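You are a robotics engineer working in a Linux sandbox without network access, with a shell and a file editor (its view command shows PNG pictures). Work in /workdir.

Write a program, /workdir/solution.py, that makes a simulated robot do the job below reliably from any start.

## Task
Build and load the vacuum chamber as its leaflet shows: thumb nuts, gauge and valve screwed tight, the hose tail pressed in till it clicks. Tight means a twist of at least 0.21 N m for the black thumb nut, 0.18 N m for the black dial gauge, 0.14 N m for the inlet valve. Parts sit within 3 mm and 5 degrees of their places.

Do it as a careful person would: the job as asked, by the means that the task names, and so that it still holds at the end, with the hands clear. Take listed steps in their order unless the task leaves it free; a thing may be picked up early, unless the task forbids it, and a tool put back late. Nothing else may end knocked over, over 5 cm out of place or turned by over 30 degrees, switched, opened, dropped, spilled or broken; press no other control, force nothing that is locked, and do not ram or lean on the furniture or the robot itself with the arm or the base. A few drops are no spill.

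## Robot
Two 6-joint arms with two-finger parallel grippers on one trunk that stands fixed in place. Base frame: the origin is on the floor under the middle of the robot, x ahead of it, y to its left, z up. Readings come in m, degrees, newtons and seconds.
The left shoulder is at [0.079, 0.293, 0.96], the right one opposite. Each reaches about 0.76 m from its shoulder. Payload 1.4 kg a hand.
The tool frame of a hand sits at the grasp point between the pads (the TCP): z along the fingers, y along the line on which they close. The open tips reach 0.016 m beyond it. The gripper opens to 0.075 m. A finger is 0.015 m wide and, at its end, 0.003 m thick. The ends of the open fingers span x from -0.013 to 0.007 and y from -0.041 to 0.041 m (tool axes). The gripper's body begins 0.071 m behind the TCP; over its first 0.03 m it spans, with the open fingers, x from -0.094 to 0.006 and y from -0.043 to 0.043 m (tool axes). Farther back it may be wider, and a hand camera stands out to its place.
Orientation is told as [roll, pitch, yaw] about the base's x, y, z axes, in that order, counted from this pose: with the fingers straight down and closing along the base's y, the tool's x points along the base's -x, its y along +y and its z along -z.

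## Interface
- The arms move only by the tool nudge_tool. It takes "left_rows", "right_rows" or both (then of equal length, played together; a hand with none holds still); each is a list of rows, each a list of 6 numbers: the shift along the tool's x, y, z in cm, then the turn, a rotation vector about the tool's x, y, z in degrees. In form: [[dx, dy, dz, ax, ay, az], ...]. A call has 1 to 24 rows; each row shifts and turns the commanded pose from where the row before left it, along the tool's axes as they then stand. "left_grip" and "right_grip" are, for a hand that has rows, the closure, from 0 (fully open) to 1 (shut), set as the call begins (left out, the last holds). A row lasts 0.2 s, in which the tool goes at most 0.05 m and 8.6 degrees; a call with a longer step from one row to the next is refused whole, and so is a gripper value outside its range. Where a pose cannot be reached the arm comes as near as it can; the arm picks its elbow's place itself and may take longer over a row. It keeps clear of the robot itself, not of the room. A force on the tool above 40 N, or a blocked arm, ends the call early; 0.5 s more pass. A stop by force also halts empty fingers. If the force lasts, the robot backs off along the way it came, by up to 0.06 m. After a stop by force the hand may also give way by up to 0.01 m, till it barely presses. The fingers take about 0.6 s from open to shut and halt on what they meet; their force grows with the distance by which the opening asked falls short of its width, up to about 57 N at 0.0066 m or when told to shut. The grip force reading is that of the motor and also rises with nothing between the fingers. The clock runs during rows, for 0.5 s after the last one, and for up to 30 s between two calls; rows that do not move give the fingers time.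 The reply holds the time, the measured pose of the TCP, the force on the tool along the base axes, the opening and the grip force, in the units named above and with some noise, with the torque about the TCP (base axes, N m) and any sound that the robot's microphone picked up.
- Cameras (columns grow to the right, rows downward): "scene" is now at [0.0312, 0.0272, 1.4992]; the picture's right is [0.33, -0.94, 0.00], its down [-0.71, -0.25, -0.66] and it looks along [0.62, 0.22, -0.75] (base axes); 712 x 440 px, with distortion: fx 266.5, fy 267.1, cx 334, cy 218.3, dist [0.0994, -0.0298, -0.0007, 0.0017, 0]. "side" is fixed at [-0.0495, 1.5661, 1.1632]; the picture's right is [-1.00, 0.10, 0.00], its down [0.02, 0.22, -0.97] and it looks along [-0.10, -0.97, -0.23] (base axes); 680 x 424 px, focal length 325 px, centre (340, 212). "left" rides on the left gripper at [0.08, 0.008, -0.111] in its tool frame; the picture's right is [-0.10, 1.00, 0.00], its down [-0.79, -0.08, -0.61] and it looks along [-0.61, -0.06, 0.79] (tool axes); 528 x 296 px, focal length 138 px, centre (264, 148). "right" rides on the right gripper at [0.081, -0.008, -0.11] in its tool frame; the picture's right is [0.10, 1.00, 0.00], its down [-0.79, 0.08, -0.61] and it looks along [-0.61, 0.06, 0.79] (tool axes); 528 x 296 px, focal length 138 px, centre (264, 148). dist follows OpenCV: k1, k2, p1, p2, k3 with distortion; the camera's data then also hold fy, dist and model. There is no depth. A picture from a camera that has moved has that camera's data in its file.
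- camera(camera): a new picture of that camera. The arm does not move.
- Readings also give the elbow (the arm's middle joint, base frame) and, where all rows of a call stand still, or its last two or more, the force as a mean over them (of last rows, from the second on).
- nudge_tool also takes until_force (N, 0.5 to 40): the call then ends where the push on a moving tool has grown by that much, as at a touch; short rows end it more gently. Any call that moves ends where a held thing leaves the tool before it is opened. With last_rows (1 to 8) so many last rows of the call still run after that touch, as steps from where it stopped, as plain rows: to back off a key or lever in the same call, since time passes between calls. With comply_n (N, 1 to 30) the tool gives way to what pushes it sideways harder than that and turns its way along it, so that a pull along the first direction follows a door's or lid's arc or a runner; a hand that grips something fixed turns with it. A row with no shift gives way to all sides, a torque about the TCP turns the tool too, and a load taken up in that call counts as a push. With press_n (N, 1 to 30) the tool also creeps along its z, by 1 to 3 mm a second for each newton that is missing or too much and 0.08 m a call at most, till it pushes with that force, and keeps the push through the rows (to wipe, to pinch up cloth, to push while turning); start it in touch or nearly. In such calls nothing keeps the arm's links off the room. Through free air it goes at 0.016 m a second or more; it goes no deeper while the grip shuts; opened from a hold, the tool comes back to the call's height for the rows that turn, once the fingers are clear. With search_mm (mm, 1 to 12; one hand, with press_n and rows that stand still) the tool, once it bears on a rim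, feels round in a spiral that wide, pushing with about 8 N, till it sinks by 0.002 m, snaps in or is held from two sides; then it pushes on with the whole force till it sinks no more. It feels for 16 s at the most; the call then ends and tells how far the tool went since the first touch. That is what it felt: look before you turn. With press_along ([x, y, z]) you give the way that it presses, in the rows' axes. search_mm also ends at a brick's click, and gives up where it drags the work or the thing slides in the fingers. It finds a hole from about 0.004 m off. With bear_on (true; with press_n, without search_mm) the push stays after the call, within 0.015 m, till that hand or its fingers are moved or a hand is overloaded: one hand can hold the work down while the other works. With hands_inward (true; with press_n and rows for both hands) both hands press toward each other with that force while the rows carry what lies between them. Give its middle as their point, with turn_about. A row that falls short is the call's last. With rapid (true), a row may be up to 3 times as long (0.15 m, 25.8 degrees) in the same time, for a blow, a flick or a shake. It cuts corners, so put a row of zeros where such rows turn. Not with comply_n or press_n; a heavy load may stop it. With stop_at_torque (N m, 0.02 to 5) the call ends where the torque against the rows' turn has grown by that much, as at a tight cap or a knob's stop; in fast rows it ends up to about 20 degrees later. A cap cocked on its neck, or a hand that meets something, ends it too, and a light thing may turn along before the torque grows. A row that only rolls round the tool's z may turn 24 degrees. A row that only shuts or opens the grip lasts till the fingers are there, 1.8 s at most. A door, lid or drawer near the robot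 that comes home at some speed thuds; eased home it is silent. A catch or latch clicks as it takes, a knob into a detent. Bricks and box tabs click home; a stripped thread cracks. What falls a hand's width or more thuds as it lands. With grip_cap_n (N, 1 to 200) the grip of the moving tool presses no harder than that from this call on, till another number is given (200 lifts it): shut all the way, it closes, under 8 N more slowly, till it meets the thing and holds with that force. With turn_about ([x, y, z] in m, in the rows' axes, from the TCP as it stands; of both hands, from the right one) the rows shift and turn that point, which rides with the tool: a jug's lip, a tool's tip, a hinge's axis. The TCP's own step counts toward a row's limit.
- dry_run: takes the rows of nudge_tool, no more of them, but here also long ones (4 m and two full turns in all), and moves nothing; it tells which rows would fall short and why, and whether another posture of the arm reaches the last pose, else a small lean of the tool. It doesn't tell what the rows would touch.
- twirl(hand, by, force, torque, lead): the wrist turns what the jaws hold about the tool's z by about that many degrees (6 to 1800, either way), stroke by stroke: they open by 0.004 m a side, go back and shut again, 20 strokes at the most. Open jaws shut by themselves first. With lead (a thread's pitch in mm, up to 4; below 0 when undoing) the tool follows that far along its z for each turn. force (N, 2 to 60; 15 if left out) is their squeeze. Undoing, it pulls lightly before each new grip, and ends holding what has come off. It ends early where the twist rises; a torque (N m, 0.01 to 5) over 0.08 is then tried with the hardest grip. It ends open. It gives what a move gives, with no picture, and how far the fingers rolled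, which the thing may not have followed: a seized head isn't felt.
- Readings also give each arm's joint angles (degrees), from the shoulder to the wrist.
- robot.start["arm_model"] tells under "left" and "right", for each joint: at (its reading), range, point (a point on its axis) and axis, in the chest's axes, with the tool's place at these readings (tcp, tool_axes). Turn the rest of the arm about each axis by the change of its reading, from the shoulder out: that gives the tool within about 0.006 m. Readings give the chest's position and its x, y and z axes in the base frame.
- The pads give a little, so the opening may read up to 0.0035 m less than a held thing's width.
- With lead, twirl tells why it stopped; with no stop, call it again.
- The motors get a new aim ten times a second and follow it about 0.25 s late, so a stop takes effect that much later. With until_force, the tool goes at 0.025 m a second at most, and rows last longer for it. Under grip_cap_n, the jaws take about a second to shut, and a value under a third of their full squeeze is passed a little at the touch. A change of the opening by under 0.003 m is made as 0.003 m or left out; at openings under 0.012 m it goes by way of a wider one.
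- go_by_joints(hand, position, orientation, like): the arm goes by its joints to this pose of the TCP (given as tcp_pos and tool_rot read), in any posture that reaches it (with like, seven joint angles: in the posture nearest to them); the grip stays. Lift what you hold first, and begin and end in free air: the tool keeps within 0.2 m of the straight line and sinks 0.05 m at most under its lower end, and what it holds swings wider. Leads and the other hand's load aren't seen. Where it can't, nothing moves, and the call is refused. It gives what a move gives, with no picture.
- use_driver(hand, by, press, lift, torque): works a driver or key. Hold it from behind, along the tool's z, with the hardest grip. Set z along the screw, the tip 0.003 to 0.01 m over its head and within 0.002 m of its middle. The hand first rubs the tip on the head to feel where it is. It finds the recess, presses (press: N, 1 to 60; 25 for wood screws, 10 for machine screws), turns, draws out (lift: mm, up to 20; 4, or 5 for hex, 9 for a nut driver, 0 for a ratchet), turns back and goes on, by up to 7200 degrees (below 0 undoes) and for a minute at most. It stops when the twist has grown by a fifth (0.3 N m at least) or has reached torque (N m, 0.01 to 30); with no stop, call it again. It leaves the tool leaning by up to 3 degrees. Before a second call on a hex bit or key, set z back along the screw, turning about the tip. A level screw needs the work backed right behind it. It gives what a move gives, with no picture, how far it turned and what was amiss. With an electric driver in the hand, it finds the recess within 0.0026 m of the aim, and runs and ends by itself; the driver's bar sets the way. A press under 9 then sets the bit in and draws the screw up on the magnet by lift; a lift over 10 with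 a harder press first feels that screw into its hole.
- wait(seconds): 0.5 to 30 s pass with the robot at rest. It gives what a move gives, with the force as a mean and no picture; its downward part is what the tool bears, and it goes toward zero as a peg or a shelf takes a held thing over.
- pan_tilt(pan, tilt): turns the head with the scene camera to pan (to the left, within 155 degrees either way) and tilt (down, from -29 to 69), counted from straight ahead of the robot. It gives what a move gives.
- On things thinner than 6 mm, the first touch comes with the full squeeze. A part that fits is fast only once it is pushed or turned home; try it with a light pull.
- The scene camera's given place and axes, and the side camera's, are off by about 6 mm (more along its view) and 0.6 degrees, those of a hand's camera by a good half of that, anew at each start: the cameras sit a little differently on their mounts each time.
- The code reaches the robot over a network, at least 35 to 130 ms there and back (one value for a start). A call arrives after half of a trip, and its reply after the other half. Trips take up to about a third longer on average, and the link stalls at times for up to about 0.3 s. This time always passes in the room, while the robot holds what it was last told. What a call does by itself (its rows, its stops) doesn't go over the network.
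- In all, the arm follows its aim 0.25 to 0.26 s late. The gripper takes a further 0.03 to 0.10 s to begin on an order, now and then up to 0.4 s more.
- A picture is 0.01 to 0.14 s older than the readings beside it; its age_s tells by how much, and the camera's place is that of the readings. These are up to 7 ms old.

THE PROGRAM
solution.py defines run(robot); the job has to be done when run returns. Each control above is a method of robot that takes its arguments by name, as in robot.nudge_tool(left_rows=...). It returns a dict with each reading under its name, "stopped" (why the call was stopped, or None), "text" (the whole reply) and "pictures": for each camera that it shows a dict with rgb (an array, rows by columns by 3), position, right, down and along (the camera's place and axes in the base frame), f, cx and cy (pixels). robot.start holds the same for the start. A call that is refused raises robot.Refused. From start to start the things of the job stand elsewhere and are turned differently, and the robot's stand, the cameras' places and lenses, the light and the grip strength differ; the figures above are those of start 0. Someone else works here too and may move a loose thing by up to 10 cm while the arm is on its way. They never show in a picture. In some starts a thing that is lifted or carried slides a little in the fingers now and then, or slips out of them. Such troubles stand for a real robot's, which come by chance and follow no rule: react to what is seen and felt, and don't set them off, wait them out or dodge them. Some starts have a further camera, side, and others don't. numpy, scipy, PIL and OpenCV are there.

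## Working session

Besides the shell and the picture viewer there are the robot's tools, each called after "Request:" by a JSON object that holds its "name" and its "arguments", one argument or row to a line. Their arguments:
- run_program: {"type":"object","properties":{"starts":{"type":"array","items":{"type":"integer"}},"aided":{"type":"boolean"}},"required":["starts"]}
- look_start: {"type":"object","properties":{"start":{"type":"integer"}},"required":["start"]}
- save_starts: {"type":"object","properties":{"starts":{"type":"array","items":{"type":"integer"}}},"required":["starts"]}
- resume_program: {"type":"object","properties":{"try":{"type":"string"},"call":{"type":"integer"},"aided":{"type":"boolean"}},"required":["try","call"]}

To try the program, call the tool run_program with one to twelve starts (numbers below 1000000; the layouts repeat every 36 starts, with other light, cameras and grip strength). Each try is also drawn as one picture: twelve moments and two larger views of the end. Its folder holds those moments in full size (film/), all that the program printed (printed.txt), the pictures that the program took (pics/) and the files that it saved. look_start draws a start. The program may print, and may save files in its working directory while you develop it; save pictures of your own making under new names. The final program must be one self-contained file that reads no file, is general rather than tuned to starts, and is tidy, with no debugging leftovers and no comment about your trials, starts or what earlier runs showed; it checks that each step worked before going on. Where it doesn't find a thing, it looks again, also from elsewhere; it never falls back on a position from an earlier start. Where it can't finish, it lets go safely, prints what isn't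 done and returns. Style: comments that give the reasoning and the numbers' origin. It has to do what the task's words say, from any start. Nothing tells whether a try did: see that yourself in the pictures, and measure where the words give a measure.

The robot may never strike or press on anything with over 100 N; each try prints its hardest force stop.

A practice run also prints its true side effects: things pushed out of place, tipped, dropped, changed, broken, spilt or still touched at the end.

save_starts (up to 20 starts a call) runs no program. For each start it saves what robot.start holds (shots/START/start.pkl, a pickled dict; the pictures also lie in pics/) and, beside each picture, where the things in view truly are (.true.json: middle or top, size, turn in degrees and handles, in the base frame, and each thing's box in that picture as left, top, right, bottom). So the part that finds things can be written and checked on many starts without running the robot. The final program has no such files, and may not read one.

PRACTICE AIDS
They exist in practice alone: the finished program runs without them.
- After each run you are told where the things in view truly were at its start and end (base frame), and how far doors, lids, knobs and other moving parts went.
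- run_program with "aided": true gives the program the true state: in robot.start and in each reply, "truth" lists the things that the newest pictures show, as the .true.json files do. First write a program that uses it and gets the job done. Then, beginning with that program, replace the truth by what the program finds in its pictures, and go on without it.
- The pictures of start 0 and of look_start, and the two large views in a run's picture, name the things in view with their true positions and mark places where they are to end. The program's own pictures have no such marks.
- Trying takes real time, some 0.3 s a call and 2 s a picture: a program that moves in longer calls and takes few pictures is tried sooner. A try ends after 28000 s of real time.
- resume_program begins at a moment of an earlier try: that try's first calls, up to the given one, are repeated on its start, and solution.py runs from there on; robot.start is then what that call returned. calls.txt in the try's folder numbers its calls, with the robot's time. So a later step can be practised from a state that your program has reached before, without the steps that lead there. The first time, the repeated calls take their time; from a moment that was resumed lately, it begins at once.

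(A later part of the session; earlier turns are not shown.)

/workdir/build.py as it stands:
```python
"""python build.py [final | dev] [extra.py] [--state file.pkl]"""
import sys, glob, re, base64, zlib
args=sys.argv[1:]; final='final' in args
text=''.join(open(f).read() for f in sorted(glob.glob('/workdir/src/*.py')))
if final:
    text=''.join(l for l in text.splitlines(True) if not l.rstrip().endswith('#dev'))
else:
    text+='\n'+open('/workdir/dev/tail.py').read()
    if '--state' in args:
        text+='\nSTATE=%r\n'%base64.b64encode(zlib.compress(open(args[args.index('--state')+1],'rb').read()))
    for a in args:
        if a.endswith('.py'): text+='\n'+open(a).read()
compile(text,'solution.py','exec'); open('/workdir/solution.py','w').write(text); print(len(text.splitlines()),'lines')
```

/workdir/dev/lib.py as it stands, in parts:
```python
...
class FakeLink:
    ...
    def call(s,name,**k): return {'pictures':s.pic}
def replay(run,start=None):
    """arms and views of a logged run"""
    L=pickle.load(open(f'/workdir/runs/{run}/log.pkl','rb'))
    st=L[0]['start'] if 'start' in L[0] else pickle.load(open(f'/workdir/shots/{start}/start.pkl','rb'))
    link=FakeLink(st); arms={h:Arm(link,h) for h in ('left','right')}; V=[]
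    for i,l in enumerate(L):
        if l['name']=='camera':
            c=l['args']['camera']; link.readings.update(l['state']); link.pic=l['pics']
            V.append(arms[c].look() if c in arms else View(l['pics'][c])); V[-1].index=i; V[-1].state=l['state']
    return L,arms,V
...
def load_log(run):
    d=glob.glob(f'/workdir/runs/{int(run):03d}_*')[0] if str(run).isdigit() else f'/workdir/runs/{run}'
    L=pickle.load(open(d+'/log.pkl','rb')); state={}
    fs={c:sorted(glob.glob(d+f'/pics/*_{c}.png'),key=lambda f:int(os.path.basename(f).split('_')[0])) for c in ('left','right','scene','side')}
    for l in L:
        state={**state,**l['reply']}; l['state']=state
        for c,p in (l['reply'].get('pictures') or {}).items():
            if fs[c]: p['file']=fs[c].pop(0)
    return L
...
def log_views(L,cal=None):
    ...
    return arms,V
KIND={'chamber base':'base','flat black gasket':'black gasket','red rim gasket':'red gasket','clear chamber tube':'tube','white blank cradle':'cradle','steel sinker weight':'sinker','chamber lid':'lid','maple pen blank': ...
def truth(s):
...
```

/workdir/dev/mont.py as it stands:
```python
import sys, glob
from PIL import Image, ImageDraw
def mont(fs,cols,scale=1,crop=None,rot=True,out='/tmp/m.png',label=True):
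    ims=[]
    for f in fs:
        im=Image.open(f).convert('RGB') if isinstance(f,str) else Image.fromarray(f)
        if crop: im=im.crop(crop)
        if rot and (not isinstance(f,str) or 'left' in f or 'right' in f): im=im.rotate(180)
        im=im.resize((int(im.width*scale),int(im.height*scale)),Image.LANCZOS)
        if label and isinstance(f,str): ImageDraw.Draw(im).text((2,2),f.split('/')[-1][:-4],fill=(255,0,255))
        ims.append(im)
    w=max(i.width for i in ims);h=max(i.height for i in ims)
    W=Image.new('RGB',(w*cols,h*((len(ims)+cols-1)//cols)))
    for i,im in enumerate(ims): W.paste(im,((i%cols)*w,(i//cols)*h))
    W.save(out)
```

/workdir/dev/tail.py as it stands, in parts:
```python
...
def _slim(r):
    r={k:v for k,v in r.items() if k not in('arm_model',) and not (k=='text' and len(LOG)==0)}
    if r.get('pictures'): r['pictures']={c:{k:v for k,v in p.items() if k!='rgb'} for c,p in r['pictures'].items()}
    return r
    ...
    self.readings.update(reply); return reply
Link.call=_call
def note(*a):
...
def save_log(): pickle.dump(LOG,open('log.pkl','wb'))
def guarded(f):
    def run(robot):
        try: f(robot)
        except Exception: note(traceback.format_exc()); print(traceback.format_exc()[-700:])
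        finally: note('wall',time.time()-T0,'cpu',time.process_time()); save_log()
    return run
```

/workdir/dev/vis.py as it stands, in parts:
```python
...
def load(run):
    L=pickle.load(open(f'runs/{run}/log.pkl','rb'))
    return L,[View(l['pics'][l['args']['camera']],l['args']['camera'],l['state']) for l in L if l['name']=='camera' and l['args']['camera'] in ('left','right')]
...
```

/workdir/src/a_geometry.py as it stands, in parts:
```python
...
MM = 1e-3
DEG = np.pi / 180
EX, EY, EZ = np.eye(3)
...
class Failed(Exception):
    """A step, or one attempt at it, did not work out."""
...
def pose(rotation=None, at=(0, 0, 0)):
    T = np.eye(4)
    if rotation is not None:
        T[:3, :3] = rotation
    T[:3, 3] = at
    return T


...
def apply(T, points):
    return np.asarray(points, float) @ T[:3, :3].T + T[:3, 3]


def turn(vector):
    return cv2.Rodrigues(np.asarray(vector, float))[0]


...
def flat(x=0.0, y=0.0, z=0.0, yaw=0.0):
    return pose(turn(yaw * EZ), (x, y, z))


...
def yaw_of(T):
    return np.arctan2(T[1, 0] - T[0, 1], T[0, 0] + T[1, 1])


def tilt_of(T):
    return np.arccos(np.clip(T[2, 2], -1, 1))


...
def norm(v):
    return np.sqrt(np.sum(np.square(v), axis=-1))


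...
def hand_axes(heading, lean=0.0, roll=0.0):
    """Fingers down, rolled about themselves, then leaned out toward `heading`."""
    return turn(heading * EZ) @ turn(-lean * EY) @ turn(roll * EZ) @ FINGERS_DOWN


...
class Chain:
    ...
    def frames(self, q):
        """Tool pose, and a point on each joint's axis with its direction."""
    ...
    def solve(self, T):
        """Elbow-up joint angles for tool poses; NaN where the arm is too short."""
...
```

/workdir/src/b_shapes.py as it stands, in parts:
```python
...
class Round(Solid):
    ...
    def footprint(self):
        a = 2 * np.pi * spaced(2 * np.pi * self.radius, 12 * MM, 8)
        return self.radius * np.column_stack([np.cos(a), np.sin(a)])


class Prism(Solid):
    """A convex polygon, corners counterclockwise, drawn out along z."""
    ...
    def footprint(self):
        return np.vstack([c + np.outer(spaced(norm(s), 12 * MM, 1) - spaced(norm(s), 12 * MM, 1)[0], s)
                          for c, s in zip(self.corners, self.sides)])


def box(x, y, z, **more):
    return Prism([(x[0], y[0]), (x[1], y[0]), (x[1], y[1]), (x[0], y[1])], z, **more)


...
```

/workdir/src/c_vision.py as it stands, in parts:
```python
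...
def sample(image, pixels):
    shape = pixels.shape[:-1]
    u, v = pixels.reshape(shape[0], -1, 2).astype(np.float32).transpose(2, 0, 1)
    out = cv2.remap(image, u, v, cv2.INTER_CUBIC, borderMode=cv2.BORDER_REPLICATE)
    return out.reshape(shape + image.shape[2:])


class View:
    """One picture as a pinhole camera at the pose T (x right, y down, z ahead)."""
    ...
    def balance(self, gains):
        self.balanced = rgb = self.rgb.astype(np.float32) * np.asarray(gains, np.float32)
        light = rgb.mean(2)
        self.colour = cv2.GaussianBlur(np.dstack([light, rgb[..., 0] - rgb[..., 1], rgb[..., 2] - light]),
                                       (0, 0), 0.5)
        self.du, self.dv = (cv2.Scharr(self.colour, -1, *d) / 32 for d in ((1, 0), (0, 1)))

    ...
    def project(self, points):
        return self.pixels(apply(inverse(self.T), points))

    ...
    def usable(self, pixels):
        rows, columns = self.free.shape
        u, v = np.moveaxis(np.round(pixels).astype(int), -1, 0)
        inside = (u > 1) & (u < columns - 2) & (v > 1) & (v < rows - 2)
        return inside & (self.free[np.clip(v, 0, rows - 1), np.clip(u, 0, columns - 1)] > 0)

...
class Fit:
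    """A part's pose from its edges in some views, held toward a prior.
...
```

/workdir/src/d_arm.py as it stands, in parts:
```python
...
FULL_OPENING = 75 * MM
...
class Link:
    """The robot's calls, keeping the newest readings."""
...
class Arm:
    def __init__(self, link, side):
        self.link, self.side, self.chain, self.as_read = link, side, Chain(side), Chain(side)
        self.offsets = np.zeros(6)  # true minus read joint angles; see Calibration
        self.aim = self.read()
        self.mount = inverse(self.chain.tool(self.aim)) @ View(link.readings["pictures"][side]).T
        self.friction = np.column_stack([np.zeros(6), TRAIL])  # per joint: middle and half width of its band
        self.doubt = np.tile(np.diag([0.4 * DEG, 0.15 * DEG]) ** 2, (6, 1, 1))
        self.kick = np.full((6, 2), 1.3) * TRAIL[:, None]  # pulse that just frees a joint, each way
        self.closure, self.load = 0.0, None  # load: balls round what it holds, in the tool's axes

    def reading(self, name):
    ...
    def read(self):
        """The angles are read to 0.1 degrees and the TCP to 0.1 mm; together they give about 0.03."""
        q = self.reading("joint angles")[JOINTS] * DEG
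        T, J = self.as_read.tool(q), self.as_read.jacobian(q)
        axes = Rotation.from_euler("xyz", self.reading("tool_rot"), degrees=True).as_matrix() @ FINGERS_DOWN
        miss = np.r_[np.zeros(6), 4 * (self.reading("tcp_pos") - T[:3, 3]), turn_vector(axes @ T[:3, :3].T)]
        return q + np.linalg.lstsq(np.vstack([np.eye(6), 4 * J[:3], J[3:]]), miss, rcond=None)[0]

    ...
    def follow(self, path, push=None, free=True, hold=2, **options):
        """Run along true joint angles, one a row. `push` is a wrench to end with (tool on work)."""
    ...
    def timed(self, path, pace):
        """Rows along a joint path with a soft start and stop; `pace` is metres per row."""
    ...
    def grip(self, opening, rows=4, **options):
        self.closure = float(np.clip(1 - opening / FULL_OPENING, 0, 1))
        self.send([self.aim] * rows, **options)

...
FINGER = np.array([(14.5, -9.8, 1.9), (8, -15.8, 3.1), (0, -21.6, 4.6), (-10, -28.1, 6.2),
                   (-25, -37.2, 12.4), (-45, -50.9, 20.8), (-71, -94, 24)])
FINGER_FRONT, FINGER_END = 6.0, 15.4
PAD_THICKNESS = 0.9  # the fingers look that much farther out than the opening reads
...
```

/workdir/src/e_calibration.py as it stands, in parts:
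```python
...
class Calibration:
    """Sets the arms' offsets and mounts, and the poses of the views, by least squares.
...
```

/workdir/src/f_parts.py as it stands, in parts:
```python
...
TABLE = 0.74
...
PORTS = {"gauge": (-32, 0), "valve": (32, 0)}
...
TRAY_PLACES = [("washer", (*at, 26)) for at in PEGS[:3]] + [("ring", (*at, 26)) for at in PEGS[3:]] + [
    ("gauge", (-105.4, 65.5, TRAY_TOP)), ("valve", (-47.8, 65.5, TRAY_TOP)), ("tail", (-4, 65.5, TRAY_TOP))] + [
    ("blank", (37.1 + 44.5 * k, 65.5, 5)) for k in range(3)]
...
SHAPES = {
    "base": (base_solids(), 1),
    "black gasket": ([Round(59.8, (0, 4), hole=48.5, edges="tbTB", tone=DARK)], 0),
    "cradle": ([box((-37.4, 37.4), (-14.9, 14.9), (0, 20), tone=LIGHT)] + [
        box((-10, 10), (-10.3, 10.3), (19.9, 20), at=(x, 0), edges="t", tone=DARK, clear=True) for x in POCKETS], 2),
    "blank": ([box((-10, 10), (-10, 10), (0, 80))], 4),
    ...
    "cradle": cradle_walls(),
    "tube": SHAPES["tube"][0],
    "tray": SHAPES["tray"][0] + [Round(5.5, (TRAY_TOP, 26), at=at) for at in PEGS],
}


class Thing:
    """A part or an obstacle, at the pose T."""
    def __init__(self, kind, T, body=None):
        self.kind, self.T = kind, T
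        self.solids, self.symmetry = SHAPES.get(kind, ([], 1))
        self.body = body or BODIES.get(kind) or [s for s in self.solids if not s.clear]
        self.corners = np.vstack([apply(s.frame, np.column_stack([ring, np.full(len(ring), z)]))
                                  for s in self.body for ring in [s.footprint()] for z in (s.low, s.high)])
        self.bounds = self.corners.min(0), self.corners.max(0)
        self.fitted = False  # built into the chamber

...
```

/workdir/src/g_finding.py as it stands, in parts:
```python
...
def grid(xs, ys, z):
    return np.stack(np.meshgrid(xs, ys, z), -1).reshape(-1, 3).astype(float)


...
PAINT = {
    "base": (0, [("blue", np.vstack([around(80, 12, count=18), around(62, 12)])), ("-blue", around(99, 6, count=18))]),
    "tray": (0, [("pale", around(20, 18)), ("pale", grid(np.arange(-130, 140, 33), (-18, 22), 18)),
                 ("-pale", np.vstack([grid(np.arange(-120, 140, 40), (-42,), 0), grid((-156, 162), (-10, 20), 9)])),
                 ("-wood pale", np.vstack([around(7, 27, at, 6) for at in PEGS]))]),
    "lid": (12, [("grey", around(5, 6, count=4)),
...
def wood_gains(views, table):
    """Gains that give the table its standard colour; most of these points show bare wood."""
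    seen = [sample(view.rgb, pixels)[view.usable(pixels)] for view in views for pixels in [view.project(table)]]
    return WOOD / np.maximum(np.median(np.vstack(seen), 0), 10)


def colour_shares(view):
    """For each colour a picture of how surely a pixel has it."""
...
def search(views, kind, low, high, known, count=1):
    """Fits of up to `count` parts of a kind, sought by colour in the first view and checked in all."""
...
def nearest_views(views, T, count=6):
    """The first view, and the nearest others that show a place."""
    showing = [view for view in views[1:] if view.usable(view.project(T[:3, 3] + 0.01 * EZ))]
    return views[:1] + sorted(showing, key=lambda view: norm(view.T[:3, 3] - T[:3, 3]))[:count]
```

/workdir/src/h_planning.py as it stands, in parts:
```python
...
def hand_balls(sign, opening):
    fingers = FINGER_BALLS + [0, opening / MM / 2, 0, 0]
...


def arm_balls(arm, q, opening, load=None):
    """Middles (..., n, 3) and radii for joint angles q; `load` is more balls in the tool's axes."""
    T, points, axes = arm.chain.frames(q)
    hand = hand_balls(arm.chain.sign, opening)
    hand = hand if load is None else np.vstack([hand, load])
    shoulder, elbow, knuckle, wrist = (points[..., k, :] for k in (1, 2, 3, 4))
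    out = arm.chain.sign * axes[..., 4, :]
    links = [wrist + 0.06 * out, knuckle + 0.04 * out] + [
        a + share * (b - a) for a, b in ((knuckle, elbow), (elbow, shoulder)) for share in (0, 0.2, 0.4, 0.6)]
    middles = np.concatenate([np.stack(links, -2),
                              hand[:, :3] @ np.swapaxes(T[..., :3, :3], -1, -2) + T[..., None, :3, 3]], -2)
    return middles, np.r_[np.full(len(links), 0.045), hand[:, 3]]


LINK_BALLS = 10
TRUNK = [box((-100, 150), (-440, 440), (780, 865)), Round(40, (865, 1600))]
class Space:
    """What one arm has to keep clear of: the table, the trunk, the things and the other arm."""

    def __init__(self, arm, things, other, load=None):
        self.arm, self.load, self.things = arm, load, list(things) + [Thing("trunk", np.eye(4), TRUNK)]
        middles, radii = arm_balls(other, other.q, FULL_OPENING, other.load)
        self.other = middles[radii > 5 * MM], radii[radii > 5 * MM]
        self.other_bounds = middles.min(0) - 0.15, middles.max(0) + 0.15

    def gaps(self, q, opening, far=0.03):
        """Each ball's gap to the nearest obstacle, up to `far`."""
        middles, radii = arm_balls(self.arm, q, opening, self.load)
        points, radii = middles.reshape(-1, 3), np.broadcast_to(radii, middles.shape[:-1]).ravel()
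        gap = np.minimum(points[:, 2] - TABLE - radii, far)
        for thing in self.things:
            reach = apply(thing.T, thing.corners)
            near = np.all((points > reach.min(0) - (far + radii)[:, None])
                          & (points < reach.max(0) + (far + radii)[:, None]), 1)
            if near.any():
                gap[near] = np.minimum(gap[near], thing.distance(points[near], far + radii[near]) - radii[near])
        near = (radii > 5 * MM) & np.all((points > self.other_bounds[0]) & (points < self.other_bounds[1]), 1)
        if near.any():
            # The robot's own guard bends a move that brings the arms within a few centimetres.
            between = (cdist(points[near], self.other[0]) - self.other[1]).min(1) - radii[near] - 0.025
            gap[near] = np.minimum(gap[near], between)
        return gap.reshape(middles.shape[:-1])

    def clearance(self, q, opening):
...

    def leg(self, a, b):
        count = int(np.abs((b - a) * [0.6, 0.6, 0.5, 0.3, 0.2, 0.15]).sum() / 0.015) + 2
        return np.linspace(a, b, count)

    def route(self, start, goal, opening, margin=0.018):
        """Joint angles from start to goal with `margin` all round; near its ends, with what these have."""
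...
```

View /tmp/m.png

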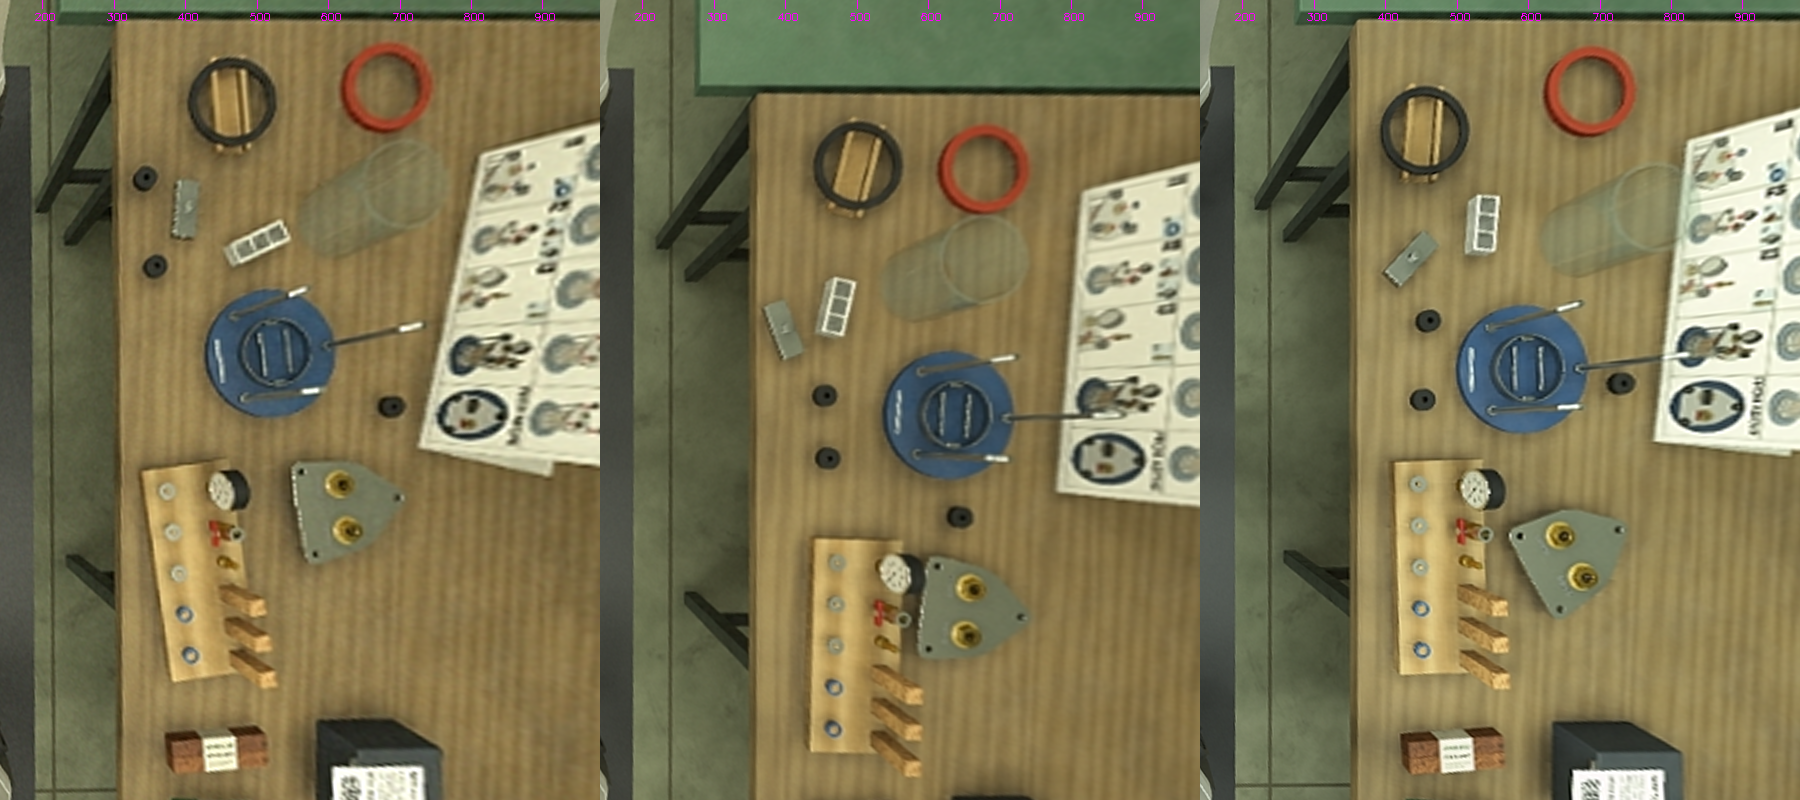

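```bash
cd /workdir; python - <<'E'
s=open('src/h_planning.py').read()
s=s.replace('''def arm_balls(arm, q, opening, load=None):
    """Middles (..., n, 3) and radii for joint angles q; `load` is more balls in the tool's axes."""
    T, points, axes = arm.chain.frames(q)
    hand = hand_balls(arm.chain.sign, opening)
    hand = hand if load is None else np.vstack([hand, load])
''','''def arm_balls(arm, q, opening):
    """Middles (..., n, 3) and radii for joint angles q: the links, the hand, then what it holds."""
    T, points, axes = arm.chain.frames(q)
    hand = hand_balls(arm.chain.sign, opening)
    if arm.held:
        hand = np.vstack([hand, np.insert(apply(arm.in_hand, arm.held.corners), 3, 0, axis=1)])
''')
s=s.replace('''    """What one arm has to keep clear of: the table, the trunk, the things and the other arm."""

    def __init__(self, arm, things, other, load=None):
        self.arm, self.load, self.things = arm, load, list(things) + [Thing("trunk", np.eye(4), TRUNK)]
        middles, radii = arm_balls(other, other.q, FULL_OPENING, other.load)
        self.other = middles[radii > 5 * MM], radii[radii > 5 * MM]
        self.other_bounds = middles.min(0) - 0.15, middles.max(0) + 0.15
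''','''    """What one arm has to keep clear of: the table, the trunk, the things, and the other arm in some postures."""

    def __init__(self, arm, things, other=None, postures=None):
        self.arm, self.things, self.other = arm, list(things) + [Thing("trunk", np.eye(4), TRUNK)], None
        if other:
            middles, radii = arm_balls(other, np.array([other.q] if postures is None else postures), other.opening)
            kept = (radii > 4 * MM) | (np.arange(len(radii)) % 4 == 0)
            self.other = middles[:, kept].reshape(-1, 3), np.tile(radii[kept], len(middles))
''')
s=s.replace("arm_balls(self.arm, q, opening, self.load)","arm_balls(self.arm, q, opening)")
s=s.replace('''        near = (radii > 5 * MM) & np.all((points > self.other_bounds[0]) & (points < self.other_bounds[1]), 1)
        if near.any():
''','''        if self.other:
            near = (((radii > 4 * MM) | (np.arange(len(radii)) % middles.shape[-2] % 4 == 0))
                    & np.all((points > self.other[0].min(0) - 0.15) & (points < self.other[0].max(0) + 0.15), 1))
''')
s=s.replace('''    def leg(self''','''    def crowding(self, q, opening):
        """0 with room all round; grows as the links, the fingertips or the rest of the hand come near things."""
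        hand = hand_balls(self.arm.chain.sign, opening)
        back = np.r_[np.full(LINK_BALLS, 0.3), norm(hand[:, [0, 2]] - [0, 0.015])]
        gaps = self.gaps(q, opening)[..., :len(back)]
        share = np.clip(gaps / np.minimum(2 * MM + 0.11 * back, 0.025), 0.01, 1)
        return sum(1 / share[..., (back >= low) & (back < high)].min(-1) - 1
                   for low, high in ((0, 0.02), (0.02, 0.06), (0.06, 0.29), (0.29, 1)))

    def leg(self''')
open('src/h_planning.py','w').write(s)

s=open('src/f_parts.py').read()
s=s.replace('''                                  for s in self.body for ring in [s.footprint()] for z in (s.low, s.high)])''','''                                  for s in self.body for ring in [s.footprint()]
                                  for z in np.linspace(s.low, s.high, int((s.high - s.low) / 0.03) + 2)])''')
s=s.replace('''    "tube": SHAPES["tube"][0],
''','''    "tube": SHAPES["tube"][0],
    "battens": [Round(70, (0, 8))],  # under the black gasket; a fingertip may rest on them
    "clutter": [box((190, 600), (-60, 130), (0, 45)), box((170, 600), (130, 400), (0, 100))],  # right of the tray
''')
open('src/f_parts.py','w').write(s)

s=open('src/d_arm.py').read()
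s=s.replace("        self.closure, self.load = 0.0, None  # load: balls round what it holds, in the tool's axes\n","        self.closure, self.held, self.in_hand = 0.0, None, np.eye(4)\n")
s+='''

def hand_solids(opening, sign):
    """The hand as it hides things from other cameras, in the tool's axes."""
    sideways, pad = pose(turn(-90 * DEG * EX)), opening / MM / 2 + PAD_THICKNESS
    solids = [box((-95, 9), (-45, 45), (-100, -70)), Round(33, (-220, -100), at=(-44, 0)),
              box((68, 106), (8 * sign - 22, 8 * sign + 22), (-138, -100)), box((0, 70), (-10, 18), (-128, -112))]
    for (z0, back0, _), (z1, back1, thick) in ((FINGER[0], FINGER[3]), (FINGER[3], FINGER[5]), (FINGER[5], FINGER[6])):
        corners = [(back0 - 1, -z0 - 1.5), (FINGER_FRONT + 1, -z0 - 1.5), (FINGER_FRONT + 1, -z1), (back1 - 1, -z1)]
        solids += [Prism(corners, y, frame=sideways) for y in ((pad, pad + thick), (-pad - thick, -pad))]
    return solids
'''
open('src/d_arm.py','w').write(s)
E
cat > src/i_cell.py <<'E'


# ---------------------------------------------------------------------------
# The robot at its table: looking, getting about, and keeping track of the things.
# ---------------------------------------------------------------------------

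# Places for the left hand's camera, mirrored for the right: TCP, then heading, lean and roll in degrees.
# They differ in every joint, so that each joint's offset shows, and stay 7 cm over the rods.
SURVEY = [((0.30, 0.42, 0.99), 5, 10, 0), ((0.47, 0.44, 0.98), -20, 30, 15), ((0.50, 0.22, 0.98), -25, 28, -20),
          ((0.36, 0.22, 0.98), -55, 20, -35), ((0.33, 0.13, 0.99), 10, 20, 25), ((0.45, 0.05, 0.99), -35, 42, 0),
          ((0.27, 0.26, 0.97), -30, 5, 10)]
PARKED = ((0.24, 0.56, 1.06), 55, 25, 0)  # out of the head camera's way
WORKSPACE = (0.15, -0.45), (0.92, 0.72)
HEAD_TURNS = [(4, 55), (22, 50), (-16, 50)]  # pan and tilt; the first shows the whole workspace
COUNTS = {"nut": 3}


class Cell:
    def __init__(self, robot):
        self.link = Link(robot)
        self.arms = [Arm(self.link, side) for side in ("left", "right")]
        self.things, self.gains, self.head_error = [], {}, np.eye(4)
        self.front = self.left_end = None  # the table's edges

    def all(self, kind):
        return [thing for thing in self.things if thing.kind == kind]

    def one(self, kind):
        return self.all(kind)[0]

    def other(self, arm):
        return self.arms[arm is self.arms[0]]

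    def standing(self, but=()):
        return [t for t in self.things if t not in but and all(t is not arm.held for arm in self.arms)]

    # ----- getting about

    def posture(self, arm, place):
        at, *angles = place
        heading, lean, roll = np.array(angles) * DEG * [arm.chain.sign, 1, arm.chain.sign]
        return arm.chain.solve(pose(hand_axes(heading, lean, roll), np.array(at) * [1, arm.chain.sign, 1]))

    def go(self, arm, q, pace=0.03, may_park=True):
        try:
            path = Space(arm, self.standing(), self.other(arm)).route(arm.q, q, arm.opening)
        except Failed:
            if not may_park:
                raise
            self.park(self.other(arm))
            return self.go(arm, q, pace, False)
        arm.follow(arm.timed(path, pace))

    def park(self, arm):
        q = self.posture(arm, PARKED)
        if norm(q - arm.q) > 10 * DEG:
            self.go(arm, q, 0.035, False)

    def make_room(self, arm, postures):
        """Park the other arm if it stands near these postures."""
        other = self.other(arm)
        if Space(other, [], arm, postures).clearance(other.q, other.opening) < 0.012:
            self.park(other)

    # ----- looking

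    def look(self, arm=None):
        """A picture from a hand's camera, or else from the head's."""
        if arm:
            view = arm.look()
        else:
            view = View(self.link.call("camera", camera="scene")["pictures"]["scene"])
            view.T = view.T @ self.head_error
        view.balance(self.gains.get(arm.side if arm else "scene", np.ones(3)))
        return view

    def look_over(self, turn_number=0):
        for arm in self.arms:
            if not arm.held:
                self.park(arm)
        pan, tilt = HEAD_TURNS[turn_number]
        self.link.call("pan_tilt", pan=pan, tilt=tilt)
        return self.look()

    def hiding(self, *but):
        """All that may stand between a camera and a part."""
        for arm in self.arms:
            if arm.held:
                arm.held.T = arm.tool @ arm.in_hand
        near = [t for t in self.things if t not in but and t.solids
                and any(norm(t.T[:2, 3] - b.T[:2, 3]) < 0.2 for b in but)]
        return [(t.solids, t.T) for t in near] + [(hand_solids(a.opening, a.chain.sign), a.tool) for a in self.arms]

    # ----- the first look round

    def survey(self):
        # Until the things are found, all up to the rods' height counts as taken.
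        self.things = [Thing("unknown", np.eye(4), [box((170, 900), (-900, 900), (700, 915))])]
        views = [self.look_over()]
        for arm in self.arms:
            for place in SURVEY:
                self.go(arm, self.posture(arm, place), 0.035)
                views.append(self.look(arm))
            self.park(arm)
        for arm in (None, *self.arms):
            own = [view for view in views if view.arm is arm]
            gains = wood_gains(own, grid(np.arange(0.36, 0.66, 0.01), np.arange(-0.1, 0.5, 0.01), TABLE))
            self.gains[arm.side if arm else "scene"] = gains
            for view in own:
                view.balance(gains)
        calibration = Calibration(self.arms, views)
        self.head_error = calibration.head_error
        self.find_parts(views)
        level = [thing for thing in self.things if thing.kind not in ("tube", "tray")]
        calibration.level(level, [TABLE + PAINT[thing.kind][0] * MM for thing in level])
        self.head_error = calibration.head_error
        for thing in self.things:
            T = flat(*thing.T[:2, 3], TABLE + PAINT[thing.kind][0] * MM, yaw_of(thing.T))
            thing.T = Fit(nearest_views(views, T), thing.solids, T, (6, 6, 0.3, 0.05, 0.05, 3), self.hiding(thing),
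                          reaches=(5, 4, 3, 2, 1.5, 1.5)).T
        tray, gasket = self.one("tray"), self.one("black gasket")
        self.things += [Thing(kind, tray.T @ pose(at=np.array(at) * MM)) for kind, at in TRAY_PLACES]
        self.things += [Thing("battens", flat(*gasket.T[:2, 3], TABLE)), Thing("clutter", tray.T)]
        self.front, self.left_end = table_edges(views[0])
        self.survey_views = views  #dev

    def find_parts(self, views):
        found = []
        for kind in PAINT:
            count = COUNTS.get(kind, 1)
            fits = search(views, kind, *WORKSPACE, found, count)
            for turn_number in range(1, len(HEAD_TURNS)):
                if len(fits) < count:
                    fits = search([self.look_over(turn_number)] + views[1:], kind, *WORKSPACE, found, count)
            for view in views[1:]:
                if len(fits) < count:
                    fits += search([view] + [v for v in views if v is not view], kind, *WORKSPACE,
                                   found + [Thing(kind, fit.T) for fit in fits], count - len(fits))
            if len(fits) < count:
                raise Failed(f"the {kind} was not found")
            found += [Thing(kind, fit.T) for fit in fits]
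        self.things = found
E
cat >> src/g_finding.py <<'E'


def table_edges(view):
    """The x of the table's front edge and the y of its left end: where the wood's colour ends."""
    view.shares = view.shares or colour_shares(view)
    xs, ys = np.arange(0.1, 0.6, 4 * MM), np.arange(-0.3, 0.9, 4 * MM)
    pixels = view.project(grid(xs, ys, TABLE))
    wood = (sample(view.shares["wood"] + view.shares["pale"], pixels)[:, 0] > 0.7) & view.usable(pixels)
    wood = wood.reshape(len(ys), len(xs))
    front = np.argmax(wood[ys < 0.35].mean(0) > 0.55)
    return xs[front], ys[np.flatnonzero(wood[:, front + 2:].mean(1) > 0.5)[-1]]
E
cat > /tmp/a.py <<'E'
exec(open('/workdir/dev/lib.py').read())
for s in (0,2,3,6,8,10,11,12,13,14):
    L=load_log(f'011_start{s}'); cal,P,K=pickle.load(open(f'/workdir/runs/011_start{s}/cal2.pkl','rb')); arms,V=log_views(L,cal); v=V[0]; v.T=P[0]
    v.balance(wood_gains([v],grid(np.arange(.36,.66,.01),np.arange(-.1,.5,.01),.74))); K=dict(K)
    print(s,np.round(table_edges(v),3),K['base'][:2,3],K['tray'][:2,3])
E
python /tmp/a.py
```

```text
Traceback (most recent call last):
  File "/tmp/a.py", line 5, in <module>
    print(s,np.round(table_edges(v),3),K['base'][:2,3],K['tray'][:2,3])
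                     ~~~~~~~~~~~^^^
  File "/workdir/src/g_finding.py", line 141, in table_edges
    wood = (sample(view.shares["wood"] + view.shares["pale"], pixels)[:, 0] > 0.7) & view.usable(pixels)
            ~~~~~~^^^^^^^^^^^^^^^^^^^^^^^^^^^^^^^^^^^^^^^^^^^^^^^^^^^
  File "/workdir/src/c_vision.py", line 10, in sample
    out = cv2.remap(image, u, v, cv2.INTER_CUBIC, borderMode=cv2.BORDER_REPLICATE)
cv2.error: OpenCV(4.12.0) /io/opencv/modules/imgproc/src/imgwarp.cpp:1713: error: (-215:Assertion failed) dst.cols < SHRT_MAX && dst.rows < SHRT_MAX && src.cols < SHRT_MAX && src.rows < SHRT_MAX in function 'remap'
```

```bash
cd /workdir; python - <<'E'
s=open('src/g_finding.py').read()
s=s.replace('''    pixels = view.project(grid(xs, ys, TABLE))
    wood = (sample(view.shares["wood"] + view.shares["pale"], pixels)[:, 0] > 0.7) & view.usable(pixels)
    wood = wood.reshape(len(ys), len(xs))
''','''    pixels = view.project(grid(xs, ys, TABLE)).reshape(len(ys), len(xs), 2)
    wood = (sample(view.shares["wood"] + view.shares["pale"], pixels) > 0.7) & view.usable(pixels)
''')
open('src/g_finding.py','w').write(s)
E
python /tmp/a.py
```

```text
0 [0.312 0.58 ] [0.513 0.113] [ 0.376 -0.183]
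2 [0.36  0.572] [0.621 0.116] [ 0.458 -0.168]
3 [0.36  0.476] [0.623 0.028] [ 0.453 -0.285]
6 [0.312 0.524] [0.551 0.056] [ 0.394 -0.266]
8 [0.364 0.58 ] [0.585 0.092] [ 0.432 -0.176]
10 [0.316 0.576] [0.566 0.097] [ 0.383 -0.192]
11 [0.264 0.524] [0.562 0.034] [ 0.327 -0.247]
12 [0.364 0.576] [0.533 0.132] [ 0.457 -0.16 ]
13 [0.36  0.576] [0.542 0.103] [ 0.42  -0.148]
14 [0.264 0.572] [0.484 0.128] [ 0.374 -0.142]
```

```bash
cd /workdir; cat > src/j_grips.py <<'E'


# ---------------------------------------------------------------------------
# Grips. The fingers always close level; the hand may lean about that line, which
# lengthens its reach. About 20 degrees suits the slant of the fingertips best.
# ---------------------------------------------------------------------------

PAD = np.array([(x, 0, z) for z in np.arange(-15, 16.1, 0.5) for x in np.arange(-9, 6.1, 0.5)
                if x > -6 - 1.1 * (16 - z)]) * MM
LEANS = np.array([0, 6, 12, 18, 24, 30, 36, 42, 47, 52]) * DEG
BOTH_WAYS = (0, 180)

# kind: [(where on the part, directions of closing, width there, height of the fingertips and of the
#         top of the faces they grip, how much worse this grip is than the best)], in mm and degrees
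PINCHES = {
    "base": [(45 * np.array([np.cos(a * DEG), np.sin(a * DEG)]), (a, a + 180), 2.6, 14.5, 25.6, 0)
             for a in range(0, 360, 10)],
    "black gasket": [((54.2, 0), BOTH_WAYS, 11.3, -1.5, 4, 0)],
    "red gasket": [((53.3, 0), BOTH_WAYS, 13, 2, 10, 0)],
    "tube": [((51.4, 0), BOTH_WAYS, 5.2, 88, 110, 0)],
    "cradle": [((x, 0), (90,), 30, 10, 20, abs(x) / 20) for x in (-20, 0, 20)],
    "blank": [((0, 0), (0,), 20, 58, 80, 0)],
    "sinker": [((0, 0), (90,), 30, 3, 12, 0)] + [((0, 0), range(0, 180, 15), 13, 14, 24, 1)],
    "lid": [(at, range(30, 360, 60), 26, 8, 16, 0) for at in PORTS.values()],
    "washer": [((0, 0), (0,), 22, -3.5, 2, 0)],
    "nut": [((0, 0), (0,), 30, 2.5, 15, 0)],
    "ring": [((0, 0), (0,), 20, -1.5, 3, 0)],
    "valve": [((0, 0), range(0, 360, 15), 19, 31.5, 43.7, 0)],
    "gauge": [((0, 0), (90, 270), 22, 40, 62, 0)],
    "tail": [((0, 0), (0,), 8, 10.5, 30, 0)],
}
SIDE_ROOM = 8 * MM  # between each open finger and the part


class Grip:
    """The tool's pose T in a part's axes, with the pads' touching part centred on `at`."""

    def __init__(self, at, across, lean, width, tip, top, cost=0.0):
        R = hand_axes(across - np.pi / 2, lean)
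        pad = PAD @ R.T
        height = tip * MM - pad[:, 2].min()
        touching = pad[pad[:, 2] + height < top * MM].mean(0)
        self.T = pose(R, np.r_[np.array(at) * MM - touching[:2], height])
        self.lean, self.width, self.tip = lean, width * MM, tip * MM
        self.cost = cost + abs(lean - 20 * DEG) / (30 * DEG)


def grips_for(kind):
    return [Grip(at, across * DEG, lean, *rest) for at, directions, *rest in PINCHES[kind]
            for across in directions for lean in LEANS]


def upright_ways(arm, poses, rise):
    """Joint angles (..., 5, 6) along the straight way up from tool poses."""
    poses = np.repeat(poses[..., None, :, :], 5, -3)
    poses[..., 2, 3] += rise * np.array([0, 0.2, 0.45, 0.7, 1])
    return arm.chain.solve(poses)


def way_costs(space, poses, rise, opening):
    """How poor each tool pose is, with the way up from it: inf if it is unreachable or in something."""
    q = upright_ways(space.arm, poses, rise)
    room = space.arm.room(q).min(-1)
    costs = np.full(room.shape, np.inf)
    able = np.argwhere(room > 1.5 * DEG)
    for first in range(0, len(able), 100):
        some = tuple(able[first:first + 100].T)
        crowding = space.crowding(q[some], opening).max(-1)
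        # The wrist's sideways joint is best near its middle: there its small steps move the tip level.
        sideways = (q[some][:, 0, 4] - 90 * DEG) / (35 * DEG)
        costs[some] = np.where(crowding < 12, crowding + 8 * DEG / room[some] + sideways ** 2, np.inf)
    return costs


class Plan:
    """Which arm takes a part with which grip, and the part's turn about its own axis at each end."""

    def __init__(self, cost, arm=None, grip=None, yaws=None):
        self.cost, self.arm, self.grip, self.yaws = cost, arm, grip, yaws


def best_plan(arms, thing, ends, grips=None):
    """`ends` are (part's pose, the turns allowed there, rise, room beside the fingers, things around)."""
    grips = grips or grips_for(thing.kind)
    best = Plan(np.inf)
    for arm, width in itertools.product(arms, {grip.width for grip in grips}):
        some = [grip for grip in grips if grip.width == width]
        costs, chosen = np.array([grip.cost for grip in some]), []
        for T, yaws, rise, side_room, things in ends:
            live = costs < best.cost
            poses = np.array([T @ flat(yaw=yaw) for yaw in yaws]) @ np.array([grip.T for grip in some])[:, None]
            each = np.full(poses.shape[:2], np.inf)
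            each[live] = way_costs(Space(arm, things), poses[live], rise, width + 2 * side_room)
            costs, chosen = costs + each.min(1), chosen + [np.asarray(yaws)[each.argmin(1)]]
        if costs.min() < best.cost:
            best = Plan(costs.min(), arm, some[costs.argmin()], [yaws[costs.argmin()] for yaws in chosen])
    return best
E
cat >> dev/tail.py <<'E'
def dump(cell):
    d={k:v for k,v in cell.__dict__.items() if k not in('link','arms','things','survey_views') and isinstance(v,(int,float,str,list,dict,tuple,np.ndarray,type(None)))}
    ix=lambda t: None if t is None else cell.things.index(t)
    return dict(cell=d,n=CALLS[0],readings=_slim(cell.link.readings),things=[{k:v for k,v in t.__dict__.items() if k not in('solids','body','corners','bounds','symmetry')} for t in cell.things],
        arms=[{**{k:v for k,v in a.__dict__.items() if k not in('link','chain','as_read','held','grasp')},'root':a.chain.root,'held':ix(a.held),'grasp':getattr(a,'grasp',None) and a.grasp.__dict__} for a in cell.arms])
def checkpoint(cell,label=''):
    pickle.dump(dump(cell),open(f'state_{CALLS[0]}.pkl','wb')); note('CHECKPOINT',label,'wall',round(time.time()-T0),'clock',cell.link.readings.get('clock')); save_log()
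def undump(cls,robot,d):
    cell=cls.__new__(cls); cell.__dict__.update(d['cell']); cell.link=Link(robot); cell.link.readings={**d['readings'],**cell.link.readings}; CALLS[0]=d['n']; cell.things=[]; cell.arms=[]
    for t in d['things']: cell.things.append(Thing(t['kind'],t['T'])); cell.things[-1].__dict__.update(t)
    for a in d['arms']:
        a=dict(a); arm=Arm.__new__(Arm); arm.link=cell.link; arm.chain=Chain(a['side']); arm.as_read=Chain(a['side']); arm.chain.root=a.pop('root'); arm.__dict__.update(globals().get('ARM_DEFAULTS',{})); arm.__dict__.update(a)
        arm.held=None if a['held'] is None else cell.things[a['held']]
        if a['grasp']: arm.grasp=Grip.__new__(Grip); arm.grasp.__dict__.update(a['grasp'])
        cell.arms.append(arm)
    return cell
def restore(cls,robot):
    return undump(cls,robot,pickle.loads(zlib.decompress(base64.b64decode(STATE)))) if STATE else None
def fmt(T): return f'{np.round(T[:3,3]*1000,1)} yaw {yaw_of(T)/DEG:.1f} tilt {tilt_of(T)/DEG:.1f}'
E
cat >> dev/lib.py <<'E'
exec(open('/workdir/dev/tail.py').read().replace('Link.call=_call',''))
def note(*a): print(*[f'{x:.2f}' if isinstance(x,float) else x for x in a])
def checkpoint(*a): pass
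class NoRobot: start={}
def load_state(run,n,cls=None):
    d=glob.glob(f'/workdir/runs/{int(run):03d}_*')[0] if str(run).isdigit() else f'/workdir/runs/{run}'
    return undump(cls or globals().get('Job',Cell),NoRobot(),pickle.load(open(f'{d}/state_{n}.pkl','rb')))
E
cat > dev/t3.py <<'E'
def _t(robot):
    c=Cell(robot); c.survey(); checkpoint(c,'survey')
    for t in c.things: note(t.kind,fmt(t.T))
run=guarded(_t)
E
python build.py dev/t3.py
```

```text
1614 lines
```

Request:
{"name": "run_program", "arguments": {
  "starts": [0,3,14]
}}

```text
start 0: the program ran to its end; ended at 71 s after 36 calls; force stops 0; side effects: none; picture: runs/013_start0/film.png
truly, at the start (base frame, m): chamber base middle [0.515, 0.11, 0.82], turned -83.0 degrees; flat black gasket middle [0.462, 0.455, 0.754], turned -86.0 degrees; red rim gasket middle [0.682, 0.48, 0.745], turned -173.0 degrees; clear chamber tube middle [0.613, 0.297, 0.795], turned 98.0 degrees; white blank cradle middle [0.496, 0.261, 0.75], turned -155.0 degrees; steel sinker weight middle [0.4, 0.31, 0.752], turned -95.0 degrees; chamber lid middle [0.621, -0.1, 0.76], turned -80.0 degrees; maple pen blank middle [0.449, -0.217, 0.785], turned -82.0 degrees; maple pen blank middle [0.455, -0.261, 0.785], turned -82.0 degrees; maple pen blank middle [0.461, -0.306, 0.785], turned -82.0 degrees; wide steel washer middle [0.363, -0.077, 0.767], turned -82.0 degrees; wide steel washer middle [0.37, -0.133, 0.767], turned -82.0 degrees; wide steel washer middle [0.378, -0.188, 0.767], turned -82.0 degrees; blue sealing ring middle [0.386, -0.244, 0.767], turned -82.0 degrees; blue sealing ring middle [0.393, -0.299, 0.767], turned -82.0 degrees; black thumb nut middle [0.343, 0.351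, 0.747], turned 45.0 degrees
truly, at the end (base frame, m): chamber base middle [0.515, 0.11, 0.82], turned -83.0 degrees; flat black gasket middle [0.462, 0.455, 0.754], turned -86.0 degrees; red rim gasket middle [0.682, 0.48, 0.745], turned -173.0 degrees; clear chamber tube middle [0.613, 0.297, 0.795], turned 98.0 degrees; white blank cradle middle [0.496, 0.261, 0.75], turned -155.0 degrees; steel sinker weight middle [0.4, 0.31, 0.752], turned -95.0 degrees; chamber lid middle [0.621, -0.1, 0.76], turned -80.0 degrees; maple pen blank middle [0.449, -0.217, 0.785], turned -82.0 degrees; maple pen blank middle [0.455, -0.261, 0.785], turned -82.0 degrees; maple pen blank middle [0.461, -0.306, 0.785], turned -82.0 degrees; wide steel washer middle [0.363, -0.077, 0.767], turned -82.0 degrees; wide steel washer middle [0.37, -0.133, 0.767], turned -82.0 degrees; wide steel washer middle [0.378, -0.188, 0.767], turned -82.0 degrees; blue sealing ring middle [0.386, -0.244, 0.767], turned -82.0 degrees; blue sealing ring middle [0.393, -0.299, 0.767], turned -82.0 degrees; black thumb nut middle [0.343, 0.351, 0.747], turned 45.0 degrees

start 3: the program ran to its end; ended at 67 s after 35 calls; force stops 0; side effects: none; picture: runs/013_start3/film.png
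truly, at the start (base frame, m): chamber base middle [0.622, 0.029, 0.82], turned -93.0 degrees; flat black gasket middle [0.493, 0.371, 0.754], turned -104.0 degrees; red rim gasket middle [0.672, 0.371, 0.745], turned 175.0 degrees; clear chamber tube middle [0.583, 0.213, 0.795], turned 100.0 degrees; white blank cradle middle [0.463, 0.177, 0.75], turned -103.0 degrees; steel sinker weight middle [0.393, 0.147, 0.752], turned 111.0 degrees; chamber lid middle [0.653, -0.24, 0.76], turned -96.0 degrees; maple pen blank middle [0.52, -0.322, 0.785], turned -91.0 degrees; maple pen blank middle [0.519, -0.367, 0.785], turned -91.0 degrees; maple pen blank middle [0.518, -0.412, 0.785], turned -91.0 degrees; wide steel washer middle [0.457, -0.17, 0.767], turned -91.0 degrees; wide steel washer middle [0.456, -0.226, 0.767], turned -91.0 degrees; wide steel washer middle [0.455, -0.282, 0.767], turned -91.0 degrees; blue sealing ring middle [0.453, -0.338, 0.767], turned -91.0 degrees; black thumb nut middle [0.449, 0.056, 0.747], turned 28.0 degrees; black thumb nut middle [0.636, -0.111, 0.747], turned -124.0 degrees
truly, at the end (base frame, m): chamber base middle [0.622, 0.029, 0.82], turned -93.0 degrees; flat black gasket middle [0.493, 0.371, 0.754], turned -104.0 degrees; red rim gasket middle [0.672, 0.371, 0.745], turned 175.0 degrees; clear chamber tube middle [0.583, 0.213, 0.795], turned 100.0 degrees; white blank cradle middle [0.463, 0.177, 0.75], turned -103.0 degrees; steel sinker weight middle [0.393, 0.147, 0.752], turned 111.0 degrees; chamber lid middle [0.653, -0.24, 0.76], turned -96.0 degrees; maple pen blank middle [0.52, -0.322, 0.785], turned -91.0 degrees; maple pen blank middle [0.519, -0.367, 0.785], turned -91.0 degrees; maple pen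 blank middle [0.518, -0.412, 0.785], turned -91.0 degrees; wide steel washer middle [0.457, -0.17, 0.767], turned -91.0 degrees; wide steel washer middle [0.456, -0.226, 0.767], turned -91.0 degrees; wide steel washer middle [0.455, -0.282, 0.767], turned -91.0 degrees; blue sealing ring middle [0.453, -0.338, 0.767], turned -91.0 degrees; blue sealing ring middle [0.452, -0.394, 0.767], turned -91.0 degrees; black thumb nut middle [0.449, 0.056, 0.747], turned 28.0 degrees

start 14: the program ran to its end; ended at 69 s after 36 calls; force stops 0; side effects: none; picture: runs/013_start14/film.png
truly, at the start (base frame, m): chamber base middle [0.482, 0.129, 0.82], turned -179.0 degrees; flat black gasket middle [0.35, 0.462, 0.754], turned -95.0 degrees; red rim gasket middle [0.656, 0.472, 0.745], turned 103.0 degrees; clear chamber tube middle [0.567, 0.324, 0.795], turned -174.0 degrees; white blank cradle middle [0.337, 0.307, 0.75], turned -47.0 degrees; steel sinker weight middle [0.32, 0.099, 0.752], turned 167.0 degrees; chamber lid middle [0.59, -0.152, 0.76], turned -90.0 degrees; maple pen blank middle [0.441, -0.179, 0.785], turned -90.0 degrees; maple pen blank middle [0.441, -0.224, 0.785], turned -90.0 degrees; maple pen blank middle [0.441, -0.269, 0.785], turned -90.0 degrees; wide steel washer middle [0.374, -0.03, 0.767], turned -90.0 degrees; wide steel washer middle [0.374, -0.086, 0.767], turned -90.0 degrees; wide steel washer middle [0.375, -0.142, 0.767], turned -90.0 degrees; blue sealing ring middle [0.375, -0.198, 0.767], turned -90.0 degrees; blue sealing ring middle [0.375, -0.254, 0.767], turned -90.0 degrees; black thumb nut middle [0.3, 0.0, 0.747], turned -129.0 degrees
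truly, at the end (base frame, m): chamber base middle [0.482, 0.129, 0.82], turned -179.0 degrees; flat black gasket middle [0.35, 0.462, 0.754], turned -95.0 degrees; red rim gasket middle [0.656, 0.472, 0.745], turned 103.0 degrees; clear chamber tube middle [0.567, 0.324, 0.795], turned -174.0 degrees; white blank cradle middle [0.337, 0.307, 0.75], turned -47.0 degrees; steel sinker weight middle [0.32, 0.099, 0.752], turned 167.0 degrees; chamber lid middle [0.59, -0.152, 0.76], turned -90.0 degrees; maple pen blank middle [0.441, -0.179, 0.785], turned -90.0 degrees; maple pen blank middle [0.441, -0.224, 0.785], turned -90.0 degrees; maple pen blank middle [0.441, -0.269, 0.785], turned -90.0 degrees; wide steel washer middle [0.374, -0.03, 0.767], turned -90.0 degrees; wide steel washer middle [0.374, -0.086, 0.767], turned -90.0 degrees; wide steel washer middle [0.375, -0.142, 0.767], turned -90.0 degrees; blue sealing ring middle [0.375, -0.198, 0.767], turned -90.0 degrees; blue sealing ring middle [0.375, -0.254, 0.767], turned -90.0 degrees; black thumb nut middle [0.3, 0.0, 0.747], turned -129.0 degrees
```

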